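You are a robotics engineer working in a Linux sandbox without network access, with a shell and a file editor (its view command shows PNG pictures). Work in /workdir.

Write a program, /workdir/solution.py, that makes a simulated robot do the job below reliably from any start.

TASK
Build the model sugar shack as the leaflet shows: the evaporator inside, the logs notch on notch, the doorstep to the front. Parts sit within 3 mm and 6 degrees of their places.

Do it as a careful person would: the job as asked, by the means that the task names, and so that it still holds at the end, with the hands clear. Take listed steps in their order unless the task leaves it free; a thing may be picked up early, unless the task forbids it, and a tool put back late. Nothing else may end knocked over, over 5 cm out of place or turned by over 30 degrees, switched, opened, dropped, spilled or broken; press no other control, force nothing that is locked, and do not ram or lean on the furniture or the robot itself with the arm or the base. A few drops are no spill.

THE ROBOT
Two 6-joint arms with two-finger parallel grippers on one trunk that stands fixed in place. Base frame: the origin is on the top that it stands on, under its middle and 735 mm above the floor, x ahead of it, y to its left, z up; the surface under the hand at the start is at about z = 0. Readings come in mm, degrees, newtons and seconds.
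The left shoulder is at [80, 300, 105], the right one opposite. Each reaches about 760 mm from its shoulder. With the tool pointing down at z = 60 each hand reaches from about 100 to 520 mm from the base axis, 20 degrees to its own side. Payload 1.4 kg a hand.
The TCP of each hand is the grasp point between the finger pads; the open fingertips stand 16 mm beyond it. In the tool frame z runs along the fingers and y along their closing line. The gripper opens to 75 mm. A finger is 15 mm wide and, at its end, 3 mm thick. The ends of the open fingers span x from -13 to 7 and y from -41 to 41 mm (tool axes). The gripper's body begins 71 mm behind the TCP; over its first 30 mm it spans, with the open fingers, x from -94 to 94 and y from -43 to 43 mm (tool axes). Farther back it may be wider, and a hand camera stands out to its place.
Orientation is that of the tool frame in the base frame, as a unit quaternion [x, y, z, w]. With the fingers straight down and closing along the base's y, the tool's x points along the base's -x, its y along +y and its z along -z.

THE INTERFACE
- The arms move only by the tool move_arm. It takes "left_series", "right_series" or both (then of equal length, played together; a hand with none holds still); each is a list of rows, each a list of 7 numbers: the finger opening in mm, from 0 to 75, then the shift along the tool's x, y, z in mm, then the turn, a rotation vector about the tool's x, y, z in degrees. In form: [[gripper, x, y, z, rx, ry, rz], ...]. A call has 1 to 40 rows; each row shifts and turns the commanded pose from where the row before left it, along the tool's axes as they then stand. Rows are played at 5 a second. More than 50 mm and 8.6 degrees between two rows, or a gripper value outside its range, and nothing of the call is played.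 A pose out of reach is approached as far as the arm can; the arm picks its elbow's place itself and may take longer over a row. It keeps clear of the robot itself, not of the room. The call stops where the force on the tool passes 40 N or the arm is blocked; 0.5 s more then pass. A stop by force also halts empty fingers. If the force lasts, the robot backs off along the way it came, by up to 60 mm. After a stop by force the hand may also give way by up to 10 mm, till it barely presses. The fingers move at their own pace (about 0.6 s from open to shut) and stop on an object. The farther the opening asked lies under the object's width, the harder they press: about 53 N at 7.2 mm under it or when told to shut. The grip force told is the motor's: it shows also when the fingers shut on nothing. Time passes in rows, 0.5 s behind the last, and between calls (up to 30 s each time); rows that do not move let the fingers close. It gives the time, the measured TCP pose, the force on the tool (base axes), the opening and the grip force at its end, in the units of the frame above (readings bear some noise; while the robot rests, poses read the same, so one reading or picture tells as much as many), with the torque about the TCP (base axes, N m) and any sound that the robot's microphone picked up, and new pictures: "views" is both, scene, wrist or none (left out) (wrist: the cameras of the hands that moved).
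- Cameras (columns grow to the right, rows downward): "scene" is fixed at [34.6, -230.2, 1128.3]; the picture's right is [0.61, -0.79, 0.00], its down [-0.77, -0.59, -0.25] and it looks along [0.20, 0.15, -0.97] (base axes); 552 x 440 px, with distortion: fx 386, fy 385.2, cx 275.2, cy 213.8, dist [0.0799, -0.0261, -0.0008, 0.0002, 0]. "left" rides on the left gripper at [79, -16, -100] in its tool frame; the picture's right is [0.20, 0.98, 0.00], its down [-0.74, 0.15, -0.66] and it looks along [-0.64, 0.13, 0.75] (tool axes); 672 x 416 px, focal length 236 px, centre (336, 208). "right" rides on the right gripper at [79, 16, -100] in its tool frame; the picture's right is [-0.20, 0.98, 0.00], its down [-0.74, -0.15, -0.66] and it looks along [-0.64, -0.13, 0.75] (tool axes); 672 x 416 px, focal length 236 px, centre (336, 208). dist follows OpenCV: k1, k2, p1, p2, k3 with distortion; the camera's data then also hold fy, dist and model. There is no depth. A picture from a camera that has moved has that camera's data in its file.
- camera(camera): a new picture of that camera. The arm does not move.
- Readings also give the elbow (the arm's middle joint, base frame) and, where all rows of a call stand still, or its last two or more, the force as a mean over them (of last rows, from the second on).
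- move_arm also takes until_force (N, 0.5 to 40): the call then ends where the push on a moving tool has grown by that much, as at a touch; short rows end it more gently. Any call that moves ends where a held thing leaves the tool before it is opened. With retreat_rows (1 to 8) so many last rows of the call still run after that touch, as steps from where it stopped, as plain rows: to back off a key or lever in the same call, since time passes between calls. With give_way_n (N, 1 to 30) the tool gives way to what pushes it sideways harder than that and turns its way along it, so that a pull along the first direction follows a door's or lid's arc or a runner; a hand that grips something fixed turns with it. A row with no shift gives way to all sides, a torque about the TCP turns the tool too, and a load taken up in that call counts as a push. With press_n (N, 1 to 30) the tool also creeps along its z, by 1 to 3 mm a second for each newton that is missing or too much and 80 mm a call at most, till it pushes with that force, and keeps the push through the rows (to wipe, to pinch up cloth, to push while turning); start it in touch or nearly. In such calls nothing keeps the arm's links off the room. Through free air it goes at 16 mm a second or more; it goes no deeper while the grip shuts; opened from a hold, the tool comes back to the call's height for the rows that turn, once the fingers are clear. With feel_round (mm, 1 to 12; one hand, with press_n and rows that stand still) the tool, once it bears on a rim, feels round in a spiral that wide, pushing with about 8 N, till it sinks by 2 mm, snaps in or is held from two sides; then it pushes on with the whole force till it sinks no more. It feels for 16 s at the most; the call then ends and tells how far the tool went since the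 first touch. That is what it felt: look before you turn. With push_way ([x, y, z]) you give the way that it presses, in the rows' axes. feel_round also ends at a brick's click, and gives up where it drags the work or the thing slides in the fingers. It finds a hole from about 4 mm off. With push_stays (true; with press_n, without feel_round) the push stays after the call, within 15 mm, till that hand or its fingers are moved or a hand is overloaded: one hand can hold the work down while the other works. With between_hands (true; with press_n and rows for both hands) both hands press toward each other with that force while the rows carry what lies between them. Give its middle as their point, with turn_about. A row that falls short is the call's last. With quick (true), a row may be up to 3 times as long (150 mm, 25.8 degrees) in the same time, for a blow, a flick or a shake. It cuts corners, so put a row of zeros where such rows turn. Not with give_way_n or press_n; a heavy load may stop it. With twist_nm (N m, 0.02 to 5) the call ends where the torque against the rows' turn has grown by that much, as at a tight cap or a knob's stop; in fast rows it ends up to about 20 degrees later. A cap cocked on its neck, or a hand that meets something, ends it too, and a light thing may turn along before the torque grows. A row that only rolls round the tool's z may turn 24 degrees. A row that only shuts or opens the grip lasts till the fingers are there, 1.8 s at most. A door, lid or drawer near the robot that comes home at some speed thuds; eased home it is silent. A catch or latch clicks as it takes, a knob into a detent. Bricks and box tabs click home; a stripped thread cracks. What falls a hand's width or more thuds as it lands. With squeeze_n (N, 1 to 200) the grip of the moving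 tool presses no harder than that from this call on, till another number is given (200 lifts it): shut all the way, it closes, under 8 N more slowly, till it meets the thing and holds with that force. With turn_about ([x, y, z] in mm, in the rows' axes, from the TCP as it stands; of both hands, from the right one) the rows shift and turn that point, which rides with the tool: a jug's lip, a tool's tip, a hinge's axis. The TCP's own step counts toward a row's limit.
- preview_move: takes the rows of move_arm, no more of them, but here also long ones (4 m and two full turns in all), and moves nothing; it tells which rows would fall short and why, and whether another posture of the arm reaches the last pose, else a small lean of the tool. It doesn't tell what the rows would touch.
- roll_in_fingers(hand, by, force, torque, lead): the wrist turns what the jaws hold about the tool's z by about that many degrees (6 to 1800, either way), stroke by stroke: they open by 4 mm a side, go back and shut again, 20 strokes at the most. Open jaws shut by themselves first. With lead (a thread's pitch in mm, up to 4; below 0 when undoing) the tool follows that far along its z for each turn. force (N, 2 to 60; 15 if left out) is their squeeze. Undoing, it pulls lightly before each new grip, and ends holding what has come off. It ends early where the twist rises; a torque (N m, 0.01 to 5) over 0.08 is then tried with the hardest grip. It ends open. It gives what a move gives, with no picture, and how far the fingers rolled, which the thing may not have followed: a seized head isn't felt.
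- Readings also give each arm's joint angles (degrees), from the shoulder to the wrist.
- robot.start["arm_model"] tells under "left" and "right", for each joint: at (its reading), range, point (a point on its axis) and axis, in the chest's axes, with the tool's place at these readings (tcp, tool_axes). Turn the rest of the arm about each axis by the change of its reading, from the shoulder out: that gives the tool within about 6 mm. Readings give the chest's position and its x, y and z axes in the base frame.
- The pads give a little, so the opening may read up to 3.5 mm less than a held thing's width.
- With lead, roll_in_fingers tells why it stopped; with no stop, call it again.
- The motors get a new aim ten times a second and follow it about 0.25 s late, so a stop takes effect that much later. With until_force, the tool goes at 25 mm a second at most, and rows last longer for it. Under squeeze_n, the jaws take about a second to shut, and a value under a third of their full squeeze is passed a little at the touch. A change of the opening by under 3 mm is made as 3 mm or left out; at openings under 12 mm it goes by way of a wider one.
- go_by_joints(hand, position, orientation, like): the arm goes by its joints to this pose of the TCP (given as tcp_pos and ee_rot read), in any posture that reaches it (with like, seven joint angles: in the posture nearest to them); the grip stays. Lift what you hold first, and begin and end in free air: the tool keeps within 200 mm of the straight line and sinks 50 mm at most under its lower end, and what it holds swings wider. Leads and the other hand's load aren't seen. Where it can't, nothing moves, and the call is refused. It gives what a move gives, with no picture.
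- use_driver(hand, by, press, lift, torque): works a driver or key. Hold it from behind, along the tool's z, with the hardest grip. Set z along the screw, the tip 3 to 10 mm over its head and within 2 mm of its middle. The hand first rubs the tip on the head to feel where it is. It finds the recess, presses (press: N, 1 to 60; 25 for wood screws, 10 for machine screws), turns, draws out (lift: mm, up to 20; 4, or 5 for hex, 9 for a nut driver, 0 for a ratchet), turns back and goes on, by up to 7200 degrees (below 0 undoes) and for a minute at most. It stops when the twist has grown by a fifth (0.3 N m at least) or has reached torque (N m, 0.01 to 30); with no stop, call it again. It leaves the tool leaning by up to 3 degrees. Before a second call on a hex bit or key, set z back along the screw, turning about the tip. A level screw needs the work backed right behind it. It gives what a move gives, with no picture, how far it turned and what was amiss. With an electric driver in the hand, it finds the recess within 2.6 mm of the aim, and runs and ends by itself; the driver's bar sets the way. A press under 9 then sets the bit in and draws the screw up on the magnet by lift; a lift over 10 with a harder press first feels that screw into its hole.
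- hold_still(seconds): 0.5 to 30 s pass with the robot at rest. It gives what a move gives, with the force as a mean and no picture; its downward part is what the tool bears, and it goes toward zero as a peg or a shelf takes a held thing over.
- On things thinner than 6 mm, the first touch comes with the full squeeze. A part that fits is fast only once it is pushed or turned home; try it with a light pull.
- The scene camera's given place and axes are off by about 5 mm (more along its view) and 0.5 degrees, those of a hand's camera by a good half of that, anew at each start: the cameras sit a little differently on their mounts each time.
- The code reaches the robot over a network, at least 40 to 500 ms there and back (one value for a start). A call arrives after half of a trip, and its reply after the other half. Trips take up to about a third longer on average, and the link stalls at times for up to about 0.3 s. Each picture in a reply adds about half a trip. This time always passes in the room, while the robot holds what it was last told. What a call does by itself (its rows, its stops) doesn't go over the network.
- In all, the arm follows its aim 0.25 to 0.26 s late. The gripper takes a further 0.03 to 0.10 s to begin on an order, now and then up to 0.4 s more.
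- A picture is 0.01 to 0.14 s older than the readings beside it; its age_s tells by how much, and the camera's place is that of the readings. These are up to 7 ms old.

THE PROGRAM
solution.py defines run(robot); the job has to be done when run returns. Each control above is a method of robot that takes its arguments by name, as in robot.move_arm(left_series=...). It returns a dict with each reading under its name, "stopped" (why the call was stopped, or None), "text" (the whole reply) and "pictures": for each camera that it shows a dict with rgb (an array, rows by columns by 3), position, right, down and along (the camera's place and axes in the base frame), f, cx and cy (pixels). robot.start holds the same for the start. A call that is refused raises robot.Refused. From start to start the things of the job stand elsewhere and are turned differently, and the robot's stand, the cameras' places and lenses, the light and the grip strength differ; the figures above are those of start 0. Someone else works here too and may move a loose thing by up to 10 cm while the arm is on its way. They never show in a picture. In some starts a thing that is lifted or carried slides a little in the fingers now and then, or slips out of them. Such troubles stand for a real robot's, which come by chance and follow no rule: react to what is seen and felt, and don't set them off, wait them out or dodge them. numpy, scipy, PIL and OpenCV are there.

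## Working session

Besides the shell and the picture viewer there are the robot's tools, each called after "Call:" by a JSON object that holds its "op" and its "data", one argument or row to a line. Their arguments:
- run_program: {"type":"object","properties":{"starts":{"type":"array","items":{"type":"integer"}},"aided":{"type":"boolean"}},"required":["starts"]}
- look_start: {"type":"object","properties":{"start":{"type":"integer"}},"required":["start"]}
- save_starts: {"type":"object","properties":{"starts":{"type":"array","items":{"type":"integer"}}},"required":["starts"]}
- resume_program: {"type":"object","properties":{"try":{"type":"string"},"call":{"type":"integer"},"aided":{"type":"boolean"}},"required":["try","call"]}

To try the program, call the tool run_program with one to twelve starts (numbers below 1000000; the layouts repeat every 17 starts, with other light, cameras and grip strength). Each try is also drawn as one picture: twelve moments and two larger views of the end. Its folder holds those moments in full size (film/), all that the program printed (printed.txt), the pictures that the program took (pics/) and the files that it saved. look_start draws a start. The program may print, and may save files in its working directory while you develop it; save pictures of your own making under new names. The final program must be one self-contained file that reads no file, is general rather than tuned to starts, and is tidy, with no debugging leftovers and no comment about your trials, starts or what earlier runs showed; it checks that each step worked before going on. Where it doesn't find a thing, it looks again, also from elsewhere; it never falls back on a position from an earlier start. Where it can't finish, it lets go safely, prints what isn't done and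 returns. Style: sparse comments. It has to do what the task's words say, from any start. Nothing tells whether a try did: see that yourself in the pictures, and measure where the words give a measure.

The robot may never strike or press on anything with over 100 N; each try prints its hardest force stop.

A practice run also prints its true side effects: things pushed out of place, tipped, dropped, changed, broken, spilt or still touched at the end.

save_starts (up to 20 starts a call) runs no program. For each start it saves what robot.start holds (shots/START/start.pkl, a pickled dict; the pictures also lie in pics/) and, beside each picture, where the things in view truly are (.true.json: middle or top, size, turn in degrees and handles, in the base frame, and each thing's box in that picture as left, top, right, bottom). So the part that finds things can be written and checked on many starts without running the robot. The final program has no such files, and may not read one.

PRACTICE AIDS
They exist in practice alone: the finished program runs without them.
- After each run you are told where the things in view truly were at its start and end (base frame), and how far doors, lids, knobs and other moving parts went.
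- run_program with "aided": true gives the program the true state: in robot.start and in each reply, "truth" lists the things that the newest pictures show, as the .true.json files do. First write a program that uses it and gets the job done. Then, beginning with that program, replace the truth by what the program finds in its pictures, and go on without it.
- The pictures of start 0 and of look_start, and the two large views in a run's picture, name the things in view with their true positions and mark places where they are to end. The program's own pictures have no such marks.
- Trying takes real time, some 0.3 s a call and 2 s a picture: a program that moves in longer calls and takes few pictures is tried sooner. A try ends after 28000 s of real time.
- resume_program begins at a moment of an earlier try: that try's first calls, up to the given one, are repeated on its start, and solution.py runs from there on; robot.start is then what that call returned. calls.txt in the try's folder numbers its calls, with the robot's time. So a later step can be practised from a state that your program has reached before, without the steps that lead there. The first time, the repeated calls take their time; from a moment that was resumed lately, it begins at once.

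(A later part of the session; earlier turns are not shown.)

```bash
cd /workdir && cat src/e_arm.py src/f_plan.py
```

```text
# ---------------------------------------------------------------- the arms

FINGER_OUTLINE = [(15.1, -5.2, -.1, 2.9), (-11.3, -30.1, 1.1, 7.6), (-50, -61.9, 3, 23.7)]  # z, far x, inner, outer y
LINKS = [Shape([(lathe((38, -25), (38, length + 25), sides=8), 'white')]) for length in (264, 252, 90)]
STAND = Shape([(points, 'dark') for y in (-300, 300) for points in
               (box((22, 98), (y - 102, y + 102), (0, 5)), lathe((40, 0), (48, 70), (48, 150), sides=8) + (60, y, 0))]
              + [(lathe((56, 0), (56, 38), (38, 75)) - 10 * X, 'dark'),
                 (np.vstack([ring(22, 60, 8) - 10 * X, ring(60, 650, 8) - 130 * X]), 'dark')])
# The room that the robot itself wants round its own parts.
LINK_ZONES = [Shape([(lathe((88, -50), (88, length + 70), sides=8), 'any')]) for length in (264, 252, 90)]
STAND_ZONE = Shape([(box((18, 102), (y - 106, y + 106), (0, 69)), 'any') for y in (-300, 300)]
                   + [(lathe((68, 0), (68, 45), (52, 90)) - 10 * X, 'any'),
                      (np.vstack([ring(40, 60, 8) - 10 * X, ring(74, 650, 8) - 130 * X]), 'any')])
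SHOULDER_ZONE, UPPER_ARM_ZONE = (Shape([(points, 'any')]) for points in
                                 (box((-44, 54), 49, (65, 144)), box(39, 49, (-39, 290))))
JOINT_FRICTION, FRICTION_PER_LOAD = np.array([.14, .4, .44, .34, .32, .29]), np.array([0, .03, 0, 0, 0, 0])
JOINT_DROOP = np.array([0, -.06, -.07, 0, 0, 0])
JOINT_SAG = np.array([0, .04, .04, .55, 1.1, 0])
JOINT_TOLERANCE = np.array([.04, .06, .07, .09, .11, .18])
WANDER = spread(.7, .2)


class Trouble(Exception):
    """Something did not go as planned."""


def taper(sections):
    return [np.vstack(pair) for pair in zip(sections, sections[1:])]


def finger_shape(side):
    return Shape([(points, 'dark') for points in taper([box((far, 7), (0, side * thick), (z, z))[::2]
                                                        for z, far, thick in FINGER])])


def palm_shape(side):
    stalk = np.vstack([box((-20, -8), 9, (-126, -104)), box((66, 78), (-side * 8, -side * 24), (-124, -104))])
    return Shape([(points, 'dark') for points in
                  (box((-92, 3), 48, (-84, -66)), lathe((33, -84), (33, -185), sides=8) - 44 * X,
                   box((66, 101), (0, -side * 32), (-125, -90)), stalk)])


def finger_outline(opening):
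    """The fingers as their own camera sees them, and the parts of the hand behind them."""
    fingers, roots = [], [box((-60, 12), 52, (-100, -63))]
    for s in (-1, 1):
        fingers += taper([box((far, 6.4), (s * (opening / 2 + inner), s * (opening / 2 + outer)), (z, z))[::2]
                          for z, far, inner, outer in FINGER_OUTLINE])
        roots.append(box((-62, 8), (s * (opening / 2 - 1), s * (opening / 2 + 28)), (-70, -44)))
    fingers, roots = (Shape([(points, 'dark') for points in solids]) for solids in (fingers, roots))
    fingers.sharp[:] = False
    return fingers, roots


def read_pose(reply, side):
    return pose(reply[side + '_tcp_pos'], Rotation.from_quat(reply[side + '_ee_rot']).as_matrix())


class Chain:
    """An arm's nominal kinematics, for arrays of joint angles. In its plane, a place is height + 1j * radius."""

    def __init__(self, model, chest):
        self.used = np.array([low < high for low, high in model['range']])
        at, limits, point, axis = (np.array(model[k], float)[self.used] for k in ('at', 'range', 'point', 'axis'))
        self.mirror = -np.sign(axis[0, 2])
        at, self.limits, point = self.mirrored(at), np.sort(self.mirrored(limits.T).T), point + chest
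        wrist = point[5] + axis[5] * (axis[5] @ (point[4] - point[5]))
        self.foot = point[0] * (1, 1, 0)
        self.tool = np.array(model['tool_axes']) @ (np.add(model['tcp'], chest) - wrist)
        flat = (np.vstack([point[1:4], wrist]) - self.foot) @ spin(2, -at[0]) @ (1j, 0, 1)
        self.shoulder = flat[0]
        self.links = np.diff(flat) * np.exp(-1j * np.radians(np.cumsum(at[1:4])))

    def mirrored(self, q):
        """Joint readings as angles of the chain, and the other way round."""
        return q * (self.mirror, 1, 1, 1, self.mirror, self.mirror) + (0, 0, 0, 0, 90 - 90 * self.mirror, 0)

    def flat(self, q):
        links = self.links * np.exp(1j * np.radians(np.cumsum(q[..., 1:4], -1)))
        return self.shoulder + np.cumsum(np.concatenate([0 * links[..., :1], links], -1), -1)

    def bones(self, q):
        """Places of the shoulder, the elbow and the two wrist joints."""
        flat = self.flat(q)[..., None]
        return self.foot + spin(2, -q[..., :1])[..., 0] * flat.imag + Z * flat.real

    def forward(self, q):
        T = np.tile(SAME, q.shape[:-1] + (1, 1))
        T[..., :3, :3] = (spin(2, -q[..., 0]) @ spin(1, q[..., 1:4].sum(-1)) @ spin(0, 90 - q[..., 4])
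                          @ spin(2, -q[..., 5]))
        T[..., :3, 3] = self.bones(q)[..., 3, :] + T[..., :3, :3] @ self.tool
        return T

    def inverse(self, T):
        wrist = T[..., :3, 3] - T[..., :3, :3] @ self.tool - self.foot
        swing = -np.arctan2(wrist[..., 1], wrist[..., 0])
        R = spin(2, np.degrees(swing)) @ T[..., :3, :3]
        pitch = np.arctan2(R[..., 0, 2], R[..., 2, 2]) % (2 * np.pi)
        upper, fore, hand = self.links
        span = wrist[..., 2] + 1j * np.hypot(wrist[..., 0], wrist[..., 1]) - self.shoulder - hand * np.exp(1j * pitch)
        bend = (abs(span) ** 2 - abs(upper) ** 2 - abs(fore) ** 2) / (2 * abs(upper * fore))
        elbow = np.arccos(np.clip(bend, -1, 1)) - np.angle(fore / upper)
        shoulder = np.angle(span / (upper + fore * np.exp(1j * elbow)))
        return np.degrees(np.stack([swing, shoulder, elbow, pitch - shoulder - elbow,
                                    np.arccos(np.clip(-R[..., 1, 2], -1, 1)),
                                    np.arctan2(-R[..., 1, 0], R[..., 1, 1])], -1))

    def torques(self, q):
        """Roughly what the arm's weight puts on each joint, in N m."""
        radius = self.flat(q).imag / 1000
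        pitch, lean = np.radians(q[..., 1:4].sum(-1)), np.radians(90 - q[..., 4])
        hand = .46 * np.sin(pitch) * np.cos(lean)
        arm = [(radius[..., j:] - radius[..., j:j + 1]) @ (4.4, 11.8, 7.4, 14.7)[j:] + hand for j in range(3)]
        return np.stack([0 * hand, *arm, -.46 * np.cos(pitch) * np.sin(lean), 0 * hand], -1)

    def own_room(self, q, points):
        """How far each posture's points are from the shoulder and the upper arm."""
        swung = (points - self.foot) @ spin(2, -q[:, 0])
        upper = (swung - (self.shoulder.imag, 0, self.shoulder.real)) @ spin(1, q[:, 1] + np.angle(self.links[0], True))
        room = np.minimum(SHOULDER_ZONE.distance(swung.reshape(-1, 3)), UPPER_ARM_ZONE.distance(upper.reshape(-1, 3)))
        return room.reshape(len(q), -1).min(1)

    def leeway(self, q):
        """Degrees to the nearest joint limit or awkward posture."""
        limits = np.minimum(q - self.limits[:, 0], self.limits[:, 1] - q).min(-1)
        return np.minimum.reduce([limits, q[..., 2] - 18, 70 - abs(q[..., 4] - 90), (self.flat(q)[..., 3].imag - 70) / 4])


class Arm:
    """An arm with its hand and camera. Its joints have offsets, sag and play, which are learnt from pictures."""

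    def __init__(self, robot, side, belief):
        self.robot, self.side, self.sign = robot, side, 1 if side == 'left' else -1
        self.chain = Chain(robot.start['arm_model'][side], np.array(robot.start['chest position']))
        self.opening, self.held, self.held_width, self.pictures, self.shunned = 75., None, 0, 0, []
        self.parking = np.array([-70. * self.sign, -12, 62, 62, 90, 0])
        self.take(robot.start)
        self.aim, self.looked_at, self.push = self.q, self.q, np.zeros(6)
        self.foot = Frame(belief, None, SAME, spread((5, 5, 3), .6, pose(self.chain.foot)))
        self.flaws = np.r_[np.zeros(6), JOINT_SAG]
        belief.add(self, np.diag(np.r_[1, 1, 1, 1.8, 1.8, 2.5, 0, .05, .05, .2, .4, 0] ** 2))
        self.tool = Frame(belief, self, SAME, WANDER)
        mount = inv(read_pose(robot.start, side)) @ camera_pose(robot.start['pictures'][side])
        self.camera = Frame(belief, self.tool, mount, spread((1.8, 1.8, 3), .4))
        self.palm, self.fingers = palm_shape(self.sign), [finger_shape(s) for s in (-1, 1)]
        fingers = [np.vstack([skin[skin[:, 2] > -10] for skin in [finger.skin(3, 300)]] + [finger.skin(8, 90)])
                   for finger in self.fingers]
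        self.skin = np.vstack(fingers + [self.palm.skin(9, 350)])
        self.skin_side = np.repeat([-1, 1, 0], [len(fingers[0]), len(fingers[1]), len(self.skin) - len(np.vstack(fingers))])
        self.padding = np.clip(-self.skin[:, 2] / 20, 0, 3)

    def take(self, reply):
        """Joint angles from their readings, refined by the finer reading of the TCP."""
        q = self.chain.mirrored(np.array(reply[self.side + '_joint angles'])[self.chain.used])
        place = self.chain.forward(q)[:3, 3]
        J = (self.chain.forward(q + np.eye(6) / 100)[:, :3, 3] - place) * 100
        self.q = q + J @ np.linalg.solve(J.T @ J + 7 * np.eye(3), reply[self.side + '_tcp_pos'] - place)
        self.reply, self.width = reply, reply[self.side + '_opening']

    def correct(self, error):
        self.flaws = self.flaws + error

    def bent(self, q):
        return q + self.flaws[:6] + self.flaws[6:] * self.chain.torques(q)

    def placed(self):
        return self.foot.local @ self.chain.forward(self.bent(self.q))

    def jacobian(self):
        q = self.bent(self.q)
        T = self.chain.forward(q)
        turns = np.array([pose_twist(inv(T) @ moved) for moved in self.chain.forward(q + np.eye(6) / 100)]).T * 100
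        J = adjoint(inv(T)) @ self.foot.jacobian()
        J[:, self.slot] += np.c_[turns, turns * self.chain.torques(self.q)]
        return J

    def forward(self, q):
        return self.foot.local @ self.chain.forward(self.bent(q)) @ self.tool.local

    def inverse(self, T):
        q = goal = self.chain.inverse(inv(self.foot.local) @ T @ inv(self.tool.local))
        for _ in range(2):
            q = q + goal - self.bent(q)
        return q

    def wander(self):
        """What the model leaves unexplained is renewed as the joints move."""
        keep = .97 * np.exp(-np.linalg.norm(self.q - self.looked_at) / 45)
        self.tool.local = blend(SAME, self.tool.local, keep)
        self.tool.loosen(WANDER * (1 - keep ** 2), keep)
        self.looked_at = self.q

    def link_bodies(self, shapes, q=None):
        bones = carry(self.foot.local, self.chain.bones(self.bent(self.q if q is None else q)))
        return [(shape, pose(a) @ aligned(Z, b - a)) for shape, a, b in zip(shapes, bones, bones[1:])]

    def hand_bodies(self):
        T = self.tool.placed()
        return [(self.palm, T)] + [(finger, T @ pose(s * self.width / 2 * Y)) for s, finger in zip((-1, 1), self.fingers)]

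    def hand_points(self, opening):
        return self.skin + self.skin_side[:, None] * opening / 2 * Y

    def clearance(self, q, obstacles, opening, load=np.zeros((0, 3)), most=25):
        """The room that the arm, the hand and points carried by it have in each posture."""
        bones = carry(self.foot.local, self.chain.bones(self.bent(q)))
        links = np.array([np.interp(np.linspace(.5, 3, 18), range(4), k) for k in np.eye(4)]).T @ bones
        hand = carry(self.forward(q), np.vstack([self.hand_points(opening), load]))
        radii = np.r_[self.padding, np.zeros(len(load)), np.full(links.shape[1], 40)]
        return np.minimum(obstacles.clearance(np.concatenate([hand, links], 1), radii, most),
                          self.chain.own_room(q, hand[:, ::5]))

    def check(self, reply, aim):
        """Take in the reply to a move, and make sure that the arm and its load have arrived."""
        self.take(reply)
        self.aim = aim
        distance, angle = gap(self.chain.forward(aim), self.chain.forward(self.q))
        if reply['stopped'] or distance > 35 or angle > 8:
            self.aim = self.q
            self.relax()
            raise Trouble(f"the {self.side} arm stopped: {reply['stopped'] or 'it fell short'}")
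        if self.has_dropped():
            raise Trouble(f'the {self.held.kind.name} slipped out of the fingers')

    def has_dropped(self):
        return self.held and self.width < self.held_width - 5.5

    def play(self, aims, **options):
        T = self.chain.forward(np.array([self.aim] + aims))
        steps = [pose_twist(inv(A) @ B) for A, B in zip(T, T[1:])]
        rows = [[float(v) for v in (self.opening, *step[:3], *np.degrees(step[3:]))] for step in steps]
        return self.robot.move_arm(**{self.side + '_series': rows, 'views': 'none', **options})

    def send(self, aims, **options):
        """Command the joints through these angles, a row each."""
        for first in range(0, len(aims), 40):
            batch = aims[first:first + 40]
            self.check(self.play(batch, **options), batch[-1])

    def aim_at(self, aim):
        """Give the motors exactly these angles, close to where they stand."""
        T, like = self.chain.forward(aim), np.zeros(len(self.chain.used))
        like[self.chain.used] = self.chain.mirrored(aim)
        try:
            return self.robot.go_by_joints(hand=self.side, position=T[:3, 3].tolist(), like=like.tolist(),
                                           orientation=Rotation.from_matrix(T[:3, :3]).as_quat().tolist())
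        except self.robot.Refused:
            return self.play(list(np.linspace(self.aim, aim, 4)[1:]))

    def relax(self):
        aim = self.q + JOINT_DROOP
        self.take(self.aim_at(aim))
        self.aim = aim

    def travel(self, path, pace=38):
        aims = []
        for a, b in zip([self.aim] + list(path), path):
            T = self.chain.forward(np.linspace(a, b, 9))
            distance, angle = np.max([gap(A, B) for A, B in zip(T, T[1:])], 0) * 8
            aims += list(np.linspace(a, b, 2 + int(max(distance / pace, angle / 7.5, abs(b - a).max() / 9)))[1:])
        before = aims[-2] if len(aims) > 1 else self.aim
        self.send(aims[:-1] + [aims[-1] + (before - aims[-1]) * share for share in (.3, 0)])
        self.push[:] = 0
        self.nudge(path[-1])

    def nudge(self, goal):
        """One closed-loop step of the joints toward the goal, against their friction."""
        error, before = goal - self.q, self.q
        way = np.sign(error) * (abs(error) > JOINT_TOLERANCE)
        friction = JOINT_FRICTION + FRICTION_PER_LOAD * abs(self.chain.torques(goal)) + .2 * np.minimum(abs(error), 1.3)
        self.push *= self.push * way > 0
        aim = np.clip(goal + way * friction + self.push + JOINT_DROOP, *(self.chain.limits + (.2, -.2)).T)
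        self.check(self.aim_at(aim), aim)
        stuck = (self.q - before) * way < .3 * abs(error)
        self.push = np.clip(self.push + .12 * way, -.5, .5) * stuck

    def miss(self, T, thing=None):
        """How far the fingertips, or the corners of the held thing, are from where tool pose T would put them."""
        points = carry(thing.local, thing.kind.shape.corners) if thing else box(7, self.width / 2, (0, TIP))
        off = carry(self.tool.placed(), points) - carry(T, points)
        return np.linalg.norm(off * ((1, 1, .4) if thing else 1), axis=1).max()

    def settle(self, T, tolerance, tries, thing=None):
        for _ in range(tries):
            if self.miss(T, thing) > tolerance:
                self.nudge(self.inverse(T))

    def follow(self, tool, start, end):
        """Move along the poses tool(height), in steps that are the shorter the lower it is."""
        count = int(np.ceil(abs(np.log((end + 12) / (start + 12))) / .3))
        for height in np.geomspace(start + 12, end + 12, count + 1)[1:] - 12:
            self.nudge(self.inverse(tool(height)))

    def grip(self, opening):
        self.opening = float(np.clip(opening, 0, 75))
        self.send([self.aim] * 2)

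    def picture(self):
        self.send([self.aim], views='wrist')
        self.wander()
        self.pictures += 1
        return self.reply['pictures'][self.side]
# ---------------------------------------------------------------- planning moves

def postures_along(arm, path):
    lines = []
    for a, b in zip(path, path[1:]):
        lines.append(np.linspace(a, b, 2 + int(np.linalg.norm((b - a) * (9, 9, 7, 5, 4, 2)) / 16)))
    return np.vstack(lines)


def find_path(arm, goal, obstacles, rng):
    """Joint angles to pass on the way to the goal, as low and direct as keeps a margin; None if there is no way."""
    start = arm.q
    load = carry(arm.held.local, arm.held.kind.skin) if arm.held else np.zeros((0, 3))
    opening = arm.width if arm.held else max(arm.width, arm.opening)
    ends = arm.clearance(np.array([start, goal]), obstacles, opening, load)

    def free(path, margin):
        q = postures_along(arm, path)
        if arm.chain.leeway(q).min() < min(1, arm.chain.leeway(start) - .1):
            return False
        places = arm.forward(q)[:, :3, 3]
        away = np.linalg.norm(places[:, None] - places[[0, -1]], axis=2)
        need = np.minimum((ends - 1.5 + margin / 130 * away).min(1), margin)
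        return all((arm.clearance(q[k::4], obstacles, opening, load, margin + 1) >= need[k::4]).all()
                   for k in range(min(4, len(q))))

    def raised(q, degrees):
        return q + degrees * np.array([0, -1, -.15, 0, 0, 0])

    def lifted(q, mm):
        up = arm.inverse(shifted(arm.forward(q), mm * Z))
        return up if arm.chain.leeway(up) > 2 else raised(q, mm / 7)

    options = [[]]
    for low, high in ((25, 0), (40, 4), (50, 10), (60, 18), (60, 30)):
        a, b = lifted(start, low), lifted(goal, low)
        options += [[a, b], [a, raised((a + b) / 2, high + 4), b], [a, raised(a, high + 4), raised(b, high + 4), b]]
    for _ in range(60):
        a, b = lifted(start, rng.uniform(10, 70)), lifted(goal, rng.uniform(10, 70))
        middle = raised((a + b) / 2, rng.uniform(0, 40)) + rng.normal(0, 1, 6) * (15, 10, 20, 20, 15, 15)
        options.append([a + rng.normal(0, 2, 6), middle, b + rng.normal(0, 2, 6)])
    for margin, count in ((19, 16), (14, 30), (10, None), (6, None)):
        for via in options[:count]:
            if free([start] + via + [goal], margin):
                return via + [goal]
    return None


def viewpoints(arm, spots, rng, height):
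    """Random postures with the hand above this height, and how well the camera sees each spot from them."""
    q = rng.uniform((-115, -50, 45, 20, 35, -112), (115, 40, 135, 82, 145, 112), (30000, 6))
    T = arm.forward(q)
    camera = T @ arm.camera.local
    lowest = carry(T, arm.hand_points(75)[::25])[..., 2].min(1)
    good = (arm.chain.leeway(q) > 5) & (lowest > height) & (lowest < height + 130) & (camera[:, 2, 2] < -.6)
    q, camera = q[good][:1500], camera[good][:1500]
    rays = spots - camera[:, None, :3, 3]
    x, y, z = np.moveaxis(rays @ camera[:, :3, :3], 2, 0)
    beside_hand = (y < -.12 * z) | (abs(x + .1 * arm.sign * z) > .55 * z + .6 * y)
    in_view = (abs(x) < 1.25 * z) & (abs(y) < .76 * z) & beside_hand
    distance = np.linalg.norm(rays, axis=2)
    return q, in_view * np.minimum((rays[..., 2] / distance) ** 2 * ((height + 150) / distance) ** 2, .7)


TAKING, LEAVING = np.array([20, 15, 11]), np.array([18, 11, 6])  # how much wider than a part the fingers may stand
HEIGHTS = np.array([0, 5, 10, 16, 22, 29, 36, 44, 53, 63, 75, 90])


def way_out(tools):
    """The direction nearest to straight up in which open fingers slide off a part."""
    up = Z - tools[..., :3, 1] * tools[..., 2:3, 1]
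    return up / (np.linalg.norm(up, axis=-1, keepdims=True) + 1e-9)


def way_in(heights, away):
    """Offsets of a carried part from its place: straight up, then aside as well."""
    return np.multiply.outer(heights, Z) + np.multiply.outer(np.clip(np.subtract(heights, 14) * .7, 0, 10), away)


def reach_costs(arm, tools):
    """How awkward each tool pose is for the arm and its camera (inf if it is out of reach)."""
    costs = np.full(len(tools), np.inf)
    down = np.flatnonzero((tools[:, 2, 2] < -.15) & (abs(tools[:, 2, 1]) < .72))
    tools = tools[down]
    leeway = arm.chain.leeway(arm.inverse(np.array([tools, shifted(tools, 25 * way_out(tools))]))).min(0)
    cost = np.arccos(-tools[:, 2, 2].clip(-1, 1)) ** 2 + 3 * abs(tools[:, 2, 1]) + 1.5 * np.maximum(1 - leeway / 14, 0)
    cost += np.maximum(.55 + tools[:, 2, :3] @ arm.camera.local[:3, 2], 0)
    for T in arm.shunned:
        cost += np.exp(-np.linalg.norm((tools - T) * (2, 2, 2, .05), axis=(1, 2)) ** 2)
    costs[down] = np.where(leeway > 3.5, cost, np.inf)
    return costs


def free_height(rooms, clear, leeway):
    """Index of the first height from which the arm can travel freely, and the least room up to there."""
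    ample = rooms * (clear & (np.minimum.accumulate(leeway) > 2.5) & (HEIGHTS > 20))
    first = np.argmax(ample > min(8.5, ample.max() - .5))
    return first, min(rooms[:first + 1].min(), ample[first] - 2.5)


def access(arm, kind, T, grasp, openings, obstacles, away=0 * Z):
    """How a hand gets to and from a part at T, empty and laden, with the most room."""
    tools, best = np.tile(T @ grasp, (len(HEIGHTS), 1, 1)), Fit(room=0, cost=np.inf)
    if arm.clearance(arm.inverse(tools[:1]), obstacles, openings[-1], most=2)[0] < 1.5:
        return best
    laden = shifted(tools, way_in(HEIGHTS, away))
    q = arm.inverse(laden)
    lift, most = free_height(arm.clearance(q, obstacles, openings[-1] - 6, most=10),
                             obstacles.clearance(carry(laden @ inv(grasp), kind.skin), 0, 10) > 8.5, arm.chain.leeway(q))
    top = carry(T, kind.shape.corners)[:, 2].max()
    for way in [way_out(tools[0])] + [-tools[0, :3, 2]] * bool(tools[0, 2, 2] > -.9) if most > 1.5 else ():
        empty = shifted(tools, HEIGHTS[:, None] * way)
        q = arm.inverse(empty)
        for opening in np.minimum(openings, 75):
            points = carry(inv(T) @ empty, arm.hand_points(opening)).reshape(-1, 3)
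            beside = (kind.shape.distance(points).reshape(len(HEIGHTS), -1) - arm.padding).min(1)
            rise, room = free_height(np.minimum(arm.clearance(q, obstacles, opening, most=10), beside),
                                     (empty[:, 2, 3] - TIP > top + 4) | (HEIGHTS > 50), arm.chain.leeway(q))
            room = min(room, most)
            if room > max(best.room + .2, 1.5):
                best = Fit(room=room, cost=2 * max(1 - room / 6, 0) ** 2, opening=opening, way=way,
                           rise=HEIGHTS[rise], lift=HEIGHTS[lift])
            if room > min(beside.min() - .1, 6):
                break
        if best.room > 3:
            break
    return best


def best_grip(arms, kind, sources, goal, obstacles, away=0 * Z, limit=np.inf):
    """The best arm and grasp to carry one of the things (thing: pose) to the goal; None if there is none."""
    options, best, things, around, known = [], None, list(sources), cache(obstacles), {}
    for a, arm in enumerate(arms):
        picks = np.array([reach_costs(arm, T @ kind.picks) + kind.costs for T in sources.values()])
        if picks.min() < limit:
            costs = picks[:, None] + [reach_costs(arm, goal @ S @ kind.grasps) for S in kind.symmetries]
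            where = np.argwhere(costs < limit)
            options += [np.c_[costs[tuple(where.T)], np.full(len(where), a), where]]
    options = np.vstack(options or [np.zeros((0, 5))])

    def squeeze(arm, T, grasp, openings, but, away):
        key = arm, openings[0], np.int32(np.rint(T @ grasp * (50, 50, 50, 2))).tobytes()
        if key not in known:
            known[key] = access(arm, kind, T, grasp, openings, around(arm, but), away).cost
        return known[key]

    for cost, *indices in options[np.argsort(options[:, 0])]:
        a, i, s, k = map(int, indices)
        arm, thing, grip = arms[a], things[i], kind.grips[k]
        if cost >= limit or len(known) > (500 if best else 3000):
            break
        cost += squeeze(arm, goal @ kind.symmetries[s], grip.grasp, grip.width + LEAVING,
                        thing if len(things) == 1 else None, away)
        if cost < limit:
            cost += squeeze(arm, sources[thing], grip.pick, grip.span + TAKING, thing, away * (thing.parent is not None))
        if cost < limit:
            limit = cost - .1
            best = Fit(**{**vars(grip), 'cost': cost}, arm=arm, thing=thing)
    return best
```

```bash
cd /workdir && cat src/h_job.py
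```

```text
# ---------------------------------------------------------------- the job

SPOTS = np.array([(x, y, 15) for x in range(0, 701, 30) for y in range(-690, 691, 30)
                  if 60 < np.hypot(x - 60, abs(y) - 300) < 660], float)
UNSEEN = Shape([(np.vstack([box((530, 900), 700, (0, 1)), box((680, 900), 700, (280, 281))]), 'any'),
                (box((-300, 900), 900, (0, 150)), 'any')])
RETRIES = np.array([0, 0, 1, -1, 1j, -1j]) * 1.2  # offsets along and across the line of sight


class Builder:
    def __init__(self, robot):
        self.robot, self.scene, self.steps = robot, Scene(robot), leaflet_steps()
        self.arms, self.rng = self.scene.arms, self.scene.rng
        self.hints, self.tried = [np.array([300, 0, 0])], None

    @property
    def base(self):
        return self.scene.all_of(BASE)[0]

    def other(self, arm):
        return self.arms[self.arms[0] is arm]

    def obstacles(self, arm, but=None, unseen=()):
        """What the arm has to keep clear of while the other one is parked."""
        other = self.other(arm)
        bodies = [(STAND_ZONE, SAME), *unseen, *other.link_bodies(LINK_ZONES, other.parking)]
        return Obstacles(bodies + self.scene.bodies([but]))

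    def move(self, arm, goal, unseen=()):
        other = self.other(arm)
        bodies = [(STAND_ZONE, SAME), *unseen, *other.link_bodies(LINK_ZONES), *other.hand_bodies()]
        path = find_path(arm, goal, Obstacles(bodies + self.scene.bodies([arm.held])), self.rng)
        if path is None:
            raise Trouble(f'the {arm.side} arm finds no free way')
        arm.travel(path)

    def park(self, arm, unseen=()):
        if abs(arm.q - arm.parking).max() > 4:
            self.move(arm, arm.parking, unseen)

    def go(self, arm, goal, opening=None, unseen=()):
        self.park(self.other(arm), unseen)
        opening = None if arm.held else opening
        arm.opening = min(arm.opening, opening or 75)
        self.move(arm, goal, unseen)
        if opening and opening > arm.opening:
            arm.grip(opening)

    def look(self, arm, kinds=(), focus=()):
        view = self.scene.observe(arm.picture(), arm.camera, kinds, focus)
        if arm.held:
            self.scene.follow_held(view, arm)
        return view

    def begin(self):
        pictures = self.robot.start['pictures']
        for arm in self.arms:
            self.scene.calibrate(arm, pictures[arm.side])
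        self.scene.observe(pictures['scene'], self.scene.overhead, [LEAFLET])
        for arm in self.arms:
            self.scene.observe(pictures[arm.side], arm.camera, KINDS)
            arm.travel([arm.q - (0, 20, 0, 0, 0, 0)])

    def search(self, kinds, arms, unseen=()):
        """Look over the table from above, and again from other places, till these kinds are complete."""
        for attempt in range(4):
            need = np.ones(len(SPOTS))
            for arm in arms:
                postures, sights = viewpoints(arm, SPOTS, self.rng, 180)
                clear = arm.clearance(postures, self.obstacles(arm, arm.held, unseen), 75) > 20
                for _ in range(12):
                    missing = set(kinds) & set(self.scene.missing())
                    if not missing and arm.pictures >= 4:
                        break
                    hints = self.hints + [thing.placed()[:3, 3] for kind in missing for thing in self.scene.loose(kind)
                                          if thing.evidence < 2 or thing.doubted]
                    near = np.exp(-(np.linalg.norm(SPOTS[:, None] - hints, axis=2).min(1) / 110) ** 2)
                    gains = clear * (np.minimum(sights, need) @ ((SPOTS[:, 1] * arm.sign > -100) + 8 * near))
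                    best = (gains / (250 + np.linalg.norm(postures - arm.q, axis=1))).argmax()
                    if gains[best] < 22 and arm.pictures >= 4:
                        break
                    clear[best] = False
                    try:
                        self.go(arm, postures[best], 75, unseen)
                    except Trouble:
                        continue
                    self.look(arm, missing)
                    need = np.maximum(need - sights[best], 0)
            missing = set(kinds) & set(self.scene.missing())
            if not missing:
                break
            if attempt:
                self.scene.upset |= missing
        self.scene.drop_surplus()

    def free_spots(self, thing, count):
        """Upright poses for a thing on bare table between the arms."""
        others = Obstacles([(STAND_ZONE, SAME)] + self.scene.bodies([thing]))
        for _ in range(count * 10):
            T = pose((self.rng.uniform(120, 480), self.rng.uniform(-330, 330), 0)) @ turn(Z, self.rng.uniform(0, 360))
            T = T @ thing.kind.rests[0]
            if others.clearance(carry(T, thing.kind.skin)[None], 0, 22, table=False)[0] > 21:
                count -= 1
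                yield T
            if not count:
                break

    def plan(self, step):
        """A grip that brings a part to its place, or else to a spot on the table from where one does."""
        kind, base = step.kind, self.base.placed()
        things = [thing for thing in self.scene.loose(kind) if not thing.doubted]
        things = [step.thing] if step.thing in self.scene.things and not step.thing.doubted else things
        if not things:
            raise Trouble(f'no {kind.name} is to be found')
        sources, goal, away = {thing: thing.placed() for thing in things}, base @ step.seat, base[:3, :3] @ step.away
        best = best_grip(self.arms, kind, sources, goal, self.obstacles, away)
        if best:
            best.spot = None
            if best.cost < 2.2:
                return best
        thing = best.thing if best else things[self.rng.integers(len(things))]
        limit = best.cost - 1 if best else 12
        for spot in self.free_spots(thing, 60):
            first = best_grip(self.arms, kind, {thing: sources[thing]}, spot, self.obstacles, limit=limit)
            second = first and best_grip(self.arms, kind, {thing: spot}, goal, self.obstacles, away, limit - .5 * first.cost)
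            if second and second.cost + .5 * first.cost < limit:
                best, limit = first, second.cost + .5 * first.cost - .2
                best.spot = spot
        if best is None:
            raise Trouble(f'no hand can bring the {kind.name} to its place')
        return best

    def take(self, grip, away):
        arm, thing, kind = grip.arm, grip.thing, grip.thing.kind

        def tool(height):
            return shifted(thing.placed() @ grip.pick, height * way.way)

        self.tried = arm, thing.placed() @ grip.pick
        for attempt in range(4):
            way = access(arm, kind, thing.placed(), grip.pick, grip.span + TAKING, self.obstacles(arm, thing), away)
            if not way.room or attempt == 3:
                raise Trouble(f'the {kind.name} does not lie as planned')
            if attempt and arm.miss(tool(way.rise)) < 15:
                break
            self.go(arm, arm.inverse(tool(way.rise)), way.opening)
            view = self.look(arm, focus=[thing])
            if thing.seen_in is not view:
                thing.doubted = True
                raise Trouble(f'the {kind.name} is not where it was')
        if abs(arm.opening - way.opening) > 2:
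            arm.grip(way.opening)
        arm.settle(tool(way.rise), 2.5, 3)
        arm.follow(tool, way.rise, 2)
        arm.settle(tool(0), 1.3, 4)
        arm.grip(grip.width - 10)
        if not -4.5 < arm.width - grip.width < 2:
            arm.grip(way.opening)
            arm.follow(tool, 0, way.rise)
            thing.doubted = True
            raise Trouble(f'the fingers missed the {kind.name}')
        self.scene.hold(arm, thing, grip)
        start = arm.tool.placed()
        arm.follow(lambda height: shifted(start, way_in(height, away)), 0, way.lift)
        self.look(arm)

    def put(self, arm, step, frame):
        """Lower the held part into its seat on a frame (None for the table) and let it go."""
        thing, kind, holders = arm.held, arm.held.kind, list({holder.thing: 0 for holder in step.holders})
        away, aside = frame.placed()[:3, :3] @ step.away if frame else step.away, 0 * Z

        def place(height):
            seat = blend(step.seat, step.target(), np.clip(height - step.depth + 4, 0, 2) / 2)
            return shifted((frame.placed() if frame else SAME) @ seat, way_in(height, away) + aside)

        def tool(height):
            return place(height) @ S @ inv(thing.local)

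        for attempt in range(4):
            grasp, obstacles = inv(thing.local), self.obstacles(arm, thing)
            costs = reach_costs(arm, place(0) @ kind.symmetries @ grasp)
            ways = [(access(arm, kind, place(0) @ S, grasp, arm.held_width + LEAVING, obstacles, away), S, cost)
                    for S, cost in zip(kind.symmetries, costs) if cost < np.inf]
            way, S, _ = min(ways, key=lambda way: way[0].cost + way[2], default=(None, None, None))
            if not way or not way.room or attempt == 3:
                raise Trouble(f'the {kind.name} cannot be put down as it is held')
            if attempt and arm.miss(tool(way.lift)) < 15:
                break
            self.tried = arm, tool(0)
            self.go(arm, arm.inverse(tool(way.lift)))
            self.look(arm, focus=holders)
            if frame and frame.doubted:
                raise Trouble('the base is not where it was')
        arm.settle(tool(way.lift), 2, 3)
        gate = step.depth + 3
        arm.follow(tool, way.lift, gate + 3)
        sight = arm.camera.placed()[:2, 2] @ (1, 1j)
        for offset in RETRIES * sight / abs(sight):
            aside = np.array([offset.real, offset.imag, 0])
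            if frame:
                self.look(arm, focus=holders)
                arm.settle(tool(gate + 1.5), .8, 2, thing)
                arm.settle(tool(gate), .45, 6, thing)
            seated = self.lower(arm, tool, gate) or not frame
            for holder in holders:
                holder.loosen(on_table(holder.placed(), .5, .3))
            if seated:
                break
            arm.follow(tool, step.depth, gate + 3)
        else:
            arm.follow(tool, gate + 3, way.lift)
            thing.tumbled = True
            raise Trouble(f'the {kind.name} does not go into its place')
        arm.relax()
        arm.grip(way.opening)
        self.scene.release(arm, frame, step.seat @ S)
        start = arm.tool.placed()
        arm.follow(lambda height: shifted(start, height * way.way), 0, way.rise)
        return self.look(arm, focus=holders)

    def lower(self, arm, tool, gate):
        """Let the held part down in short steps; False if it is held up on the way."""
        corners = carry(arm.held.local, arm.held.kind.shape.corners)

        def height():
            return (carry(arm.tool.placed(), corners) - carry(tool(0), corners))[:, 2].max()

        for goal in np.r_[np.arange(gate - 2, .5, -2), 0, -.7]:
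            arm.nudge(arm.inverse(tool(goal)))
            if height() > goal + 2.8:
                arm.nudge(arm.inverse(tool(goal)))
                if height() > goal + 2.8:
                    break
        return height() < 2.4

    def set_down(self, arm):
        """Put what the hand holds on the table."""
        thing, kind, obstacles = arm.held, arm.held.kind, self.obstacles(arm, arm.held)
        grasp = inv(thing.local)
        spots = np.array([spot @ S for spot in self.free_spots(thing, 150) for S in kind.symmetries])
        costs = reach_costs(arm, spots @ grasp) + np.linalg.norm((spots - thing.placed())[:, :3, 3], axis=1) / 400
        nearest = [k for k in np.argsort(costs)[:25] if costs[k] < np.inf]
        costs = [costs[k] + access(arm, kind, spots[k], grasp, arm.held_width + LEAVING, obstacles).cost for k in nearest]
        if min(costs, default=np.inf) == np.inf:
            raise Trouble(f'there is no room to set the {kind.name} down')
        self.put(arm, Step(kind, spots[nearest[np.argmin(costs)]]), None)

    def build(self, step):
        """One attempt at a step; True once its part is seated."""
        arm, spot = next((arm for arm in self.arms if arm.held), None), None
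        if arm is None:
            grip = self.plan(step)
            arm, spot = grip.arm, grip.spot
            self.take(grip, self.base.placed()[:3, :3] @ step.away * (grip.thing.parent is not None))
        step.thing = arm.held
        if spot is None:
            return self.scene.check_seat(self.put(arm, step, self.base), step.thing)
        self.put(arm, Step(step.kind, spot), None)
        return False

    def recover(self, again):
        """After trouble: get clear, find what is amiss, and set down a part that keeps making trouble."""
        if self.tried:
            self.tried[0].shunned.append(self.tried[1])
        self.tried = None
        for arm in self.arms:
            if arm.has_dropped():
                thing, arm.held = arm.held, None
                self.hints = [thing.placed()[:3, 3] * (1, 1, 0)]
                self.scene.lose(thing)
            start = arm.tool.placed()
            if (arm.clearance(arm.q[None], self.obstacles(arm, arm.held), arm.width)[0] < 6
                    and arm.chain.leeway(arm.inverse(shifted(start, 25 * Z))) > 1):
                arm.follow(lambda height: shifted(start, height * Z), 0, 25)
        missing = self.scene.missing()
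        if missing:
            self.search(missing, sorted(self.arms, key=lambda arm: (bool(arm.held), abs(arm.q - arm.parking).max() < 4)))
        for arm in self.arms:
            if arm.held and again:
                self.set_down(arm)

    def complete(self, step):
        troubles = 0
        for arm in self.arms:
            arm.shunned.clear()
        for attempt in range(10):
            try:
                if troubles:
                    self.recover(troubles % 2 == 0)
                if self.build(step):
                    return True
            except (Trouble, self.robot.Refused) as trouble:
                print(trouble)
                troubles += 1
        return False

    def withdraw(self):
        """Set down what is held and take the hands away."""
        for arm in self.arms:
            for attempt in range(3):
                try:
                    if attempt:
                        self.recover(False)
                    if arm.held:
                        self.set_down(arm)
                    self.park(arm)
                    break
                except (Trouble, self.robot.Refused) as trouble:
                    print(trouble)

    def run(self):
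        self.begin()
        self.search(KINDS, self.arms[::-1], [(UNSEEN, SAME)])
        left = list(itertools.dropwhile(self.complete, self.steps))
        self.withdraw()
        print('Not in place: ' + ', '.join(step.kind.name for step in left) if left else 'The sugar shack is built.')


def run(robot):
    Builder(robot).run()
```

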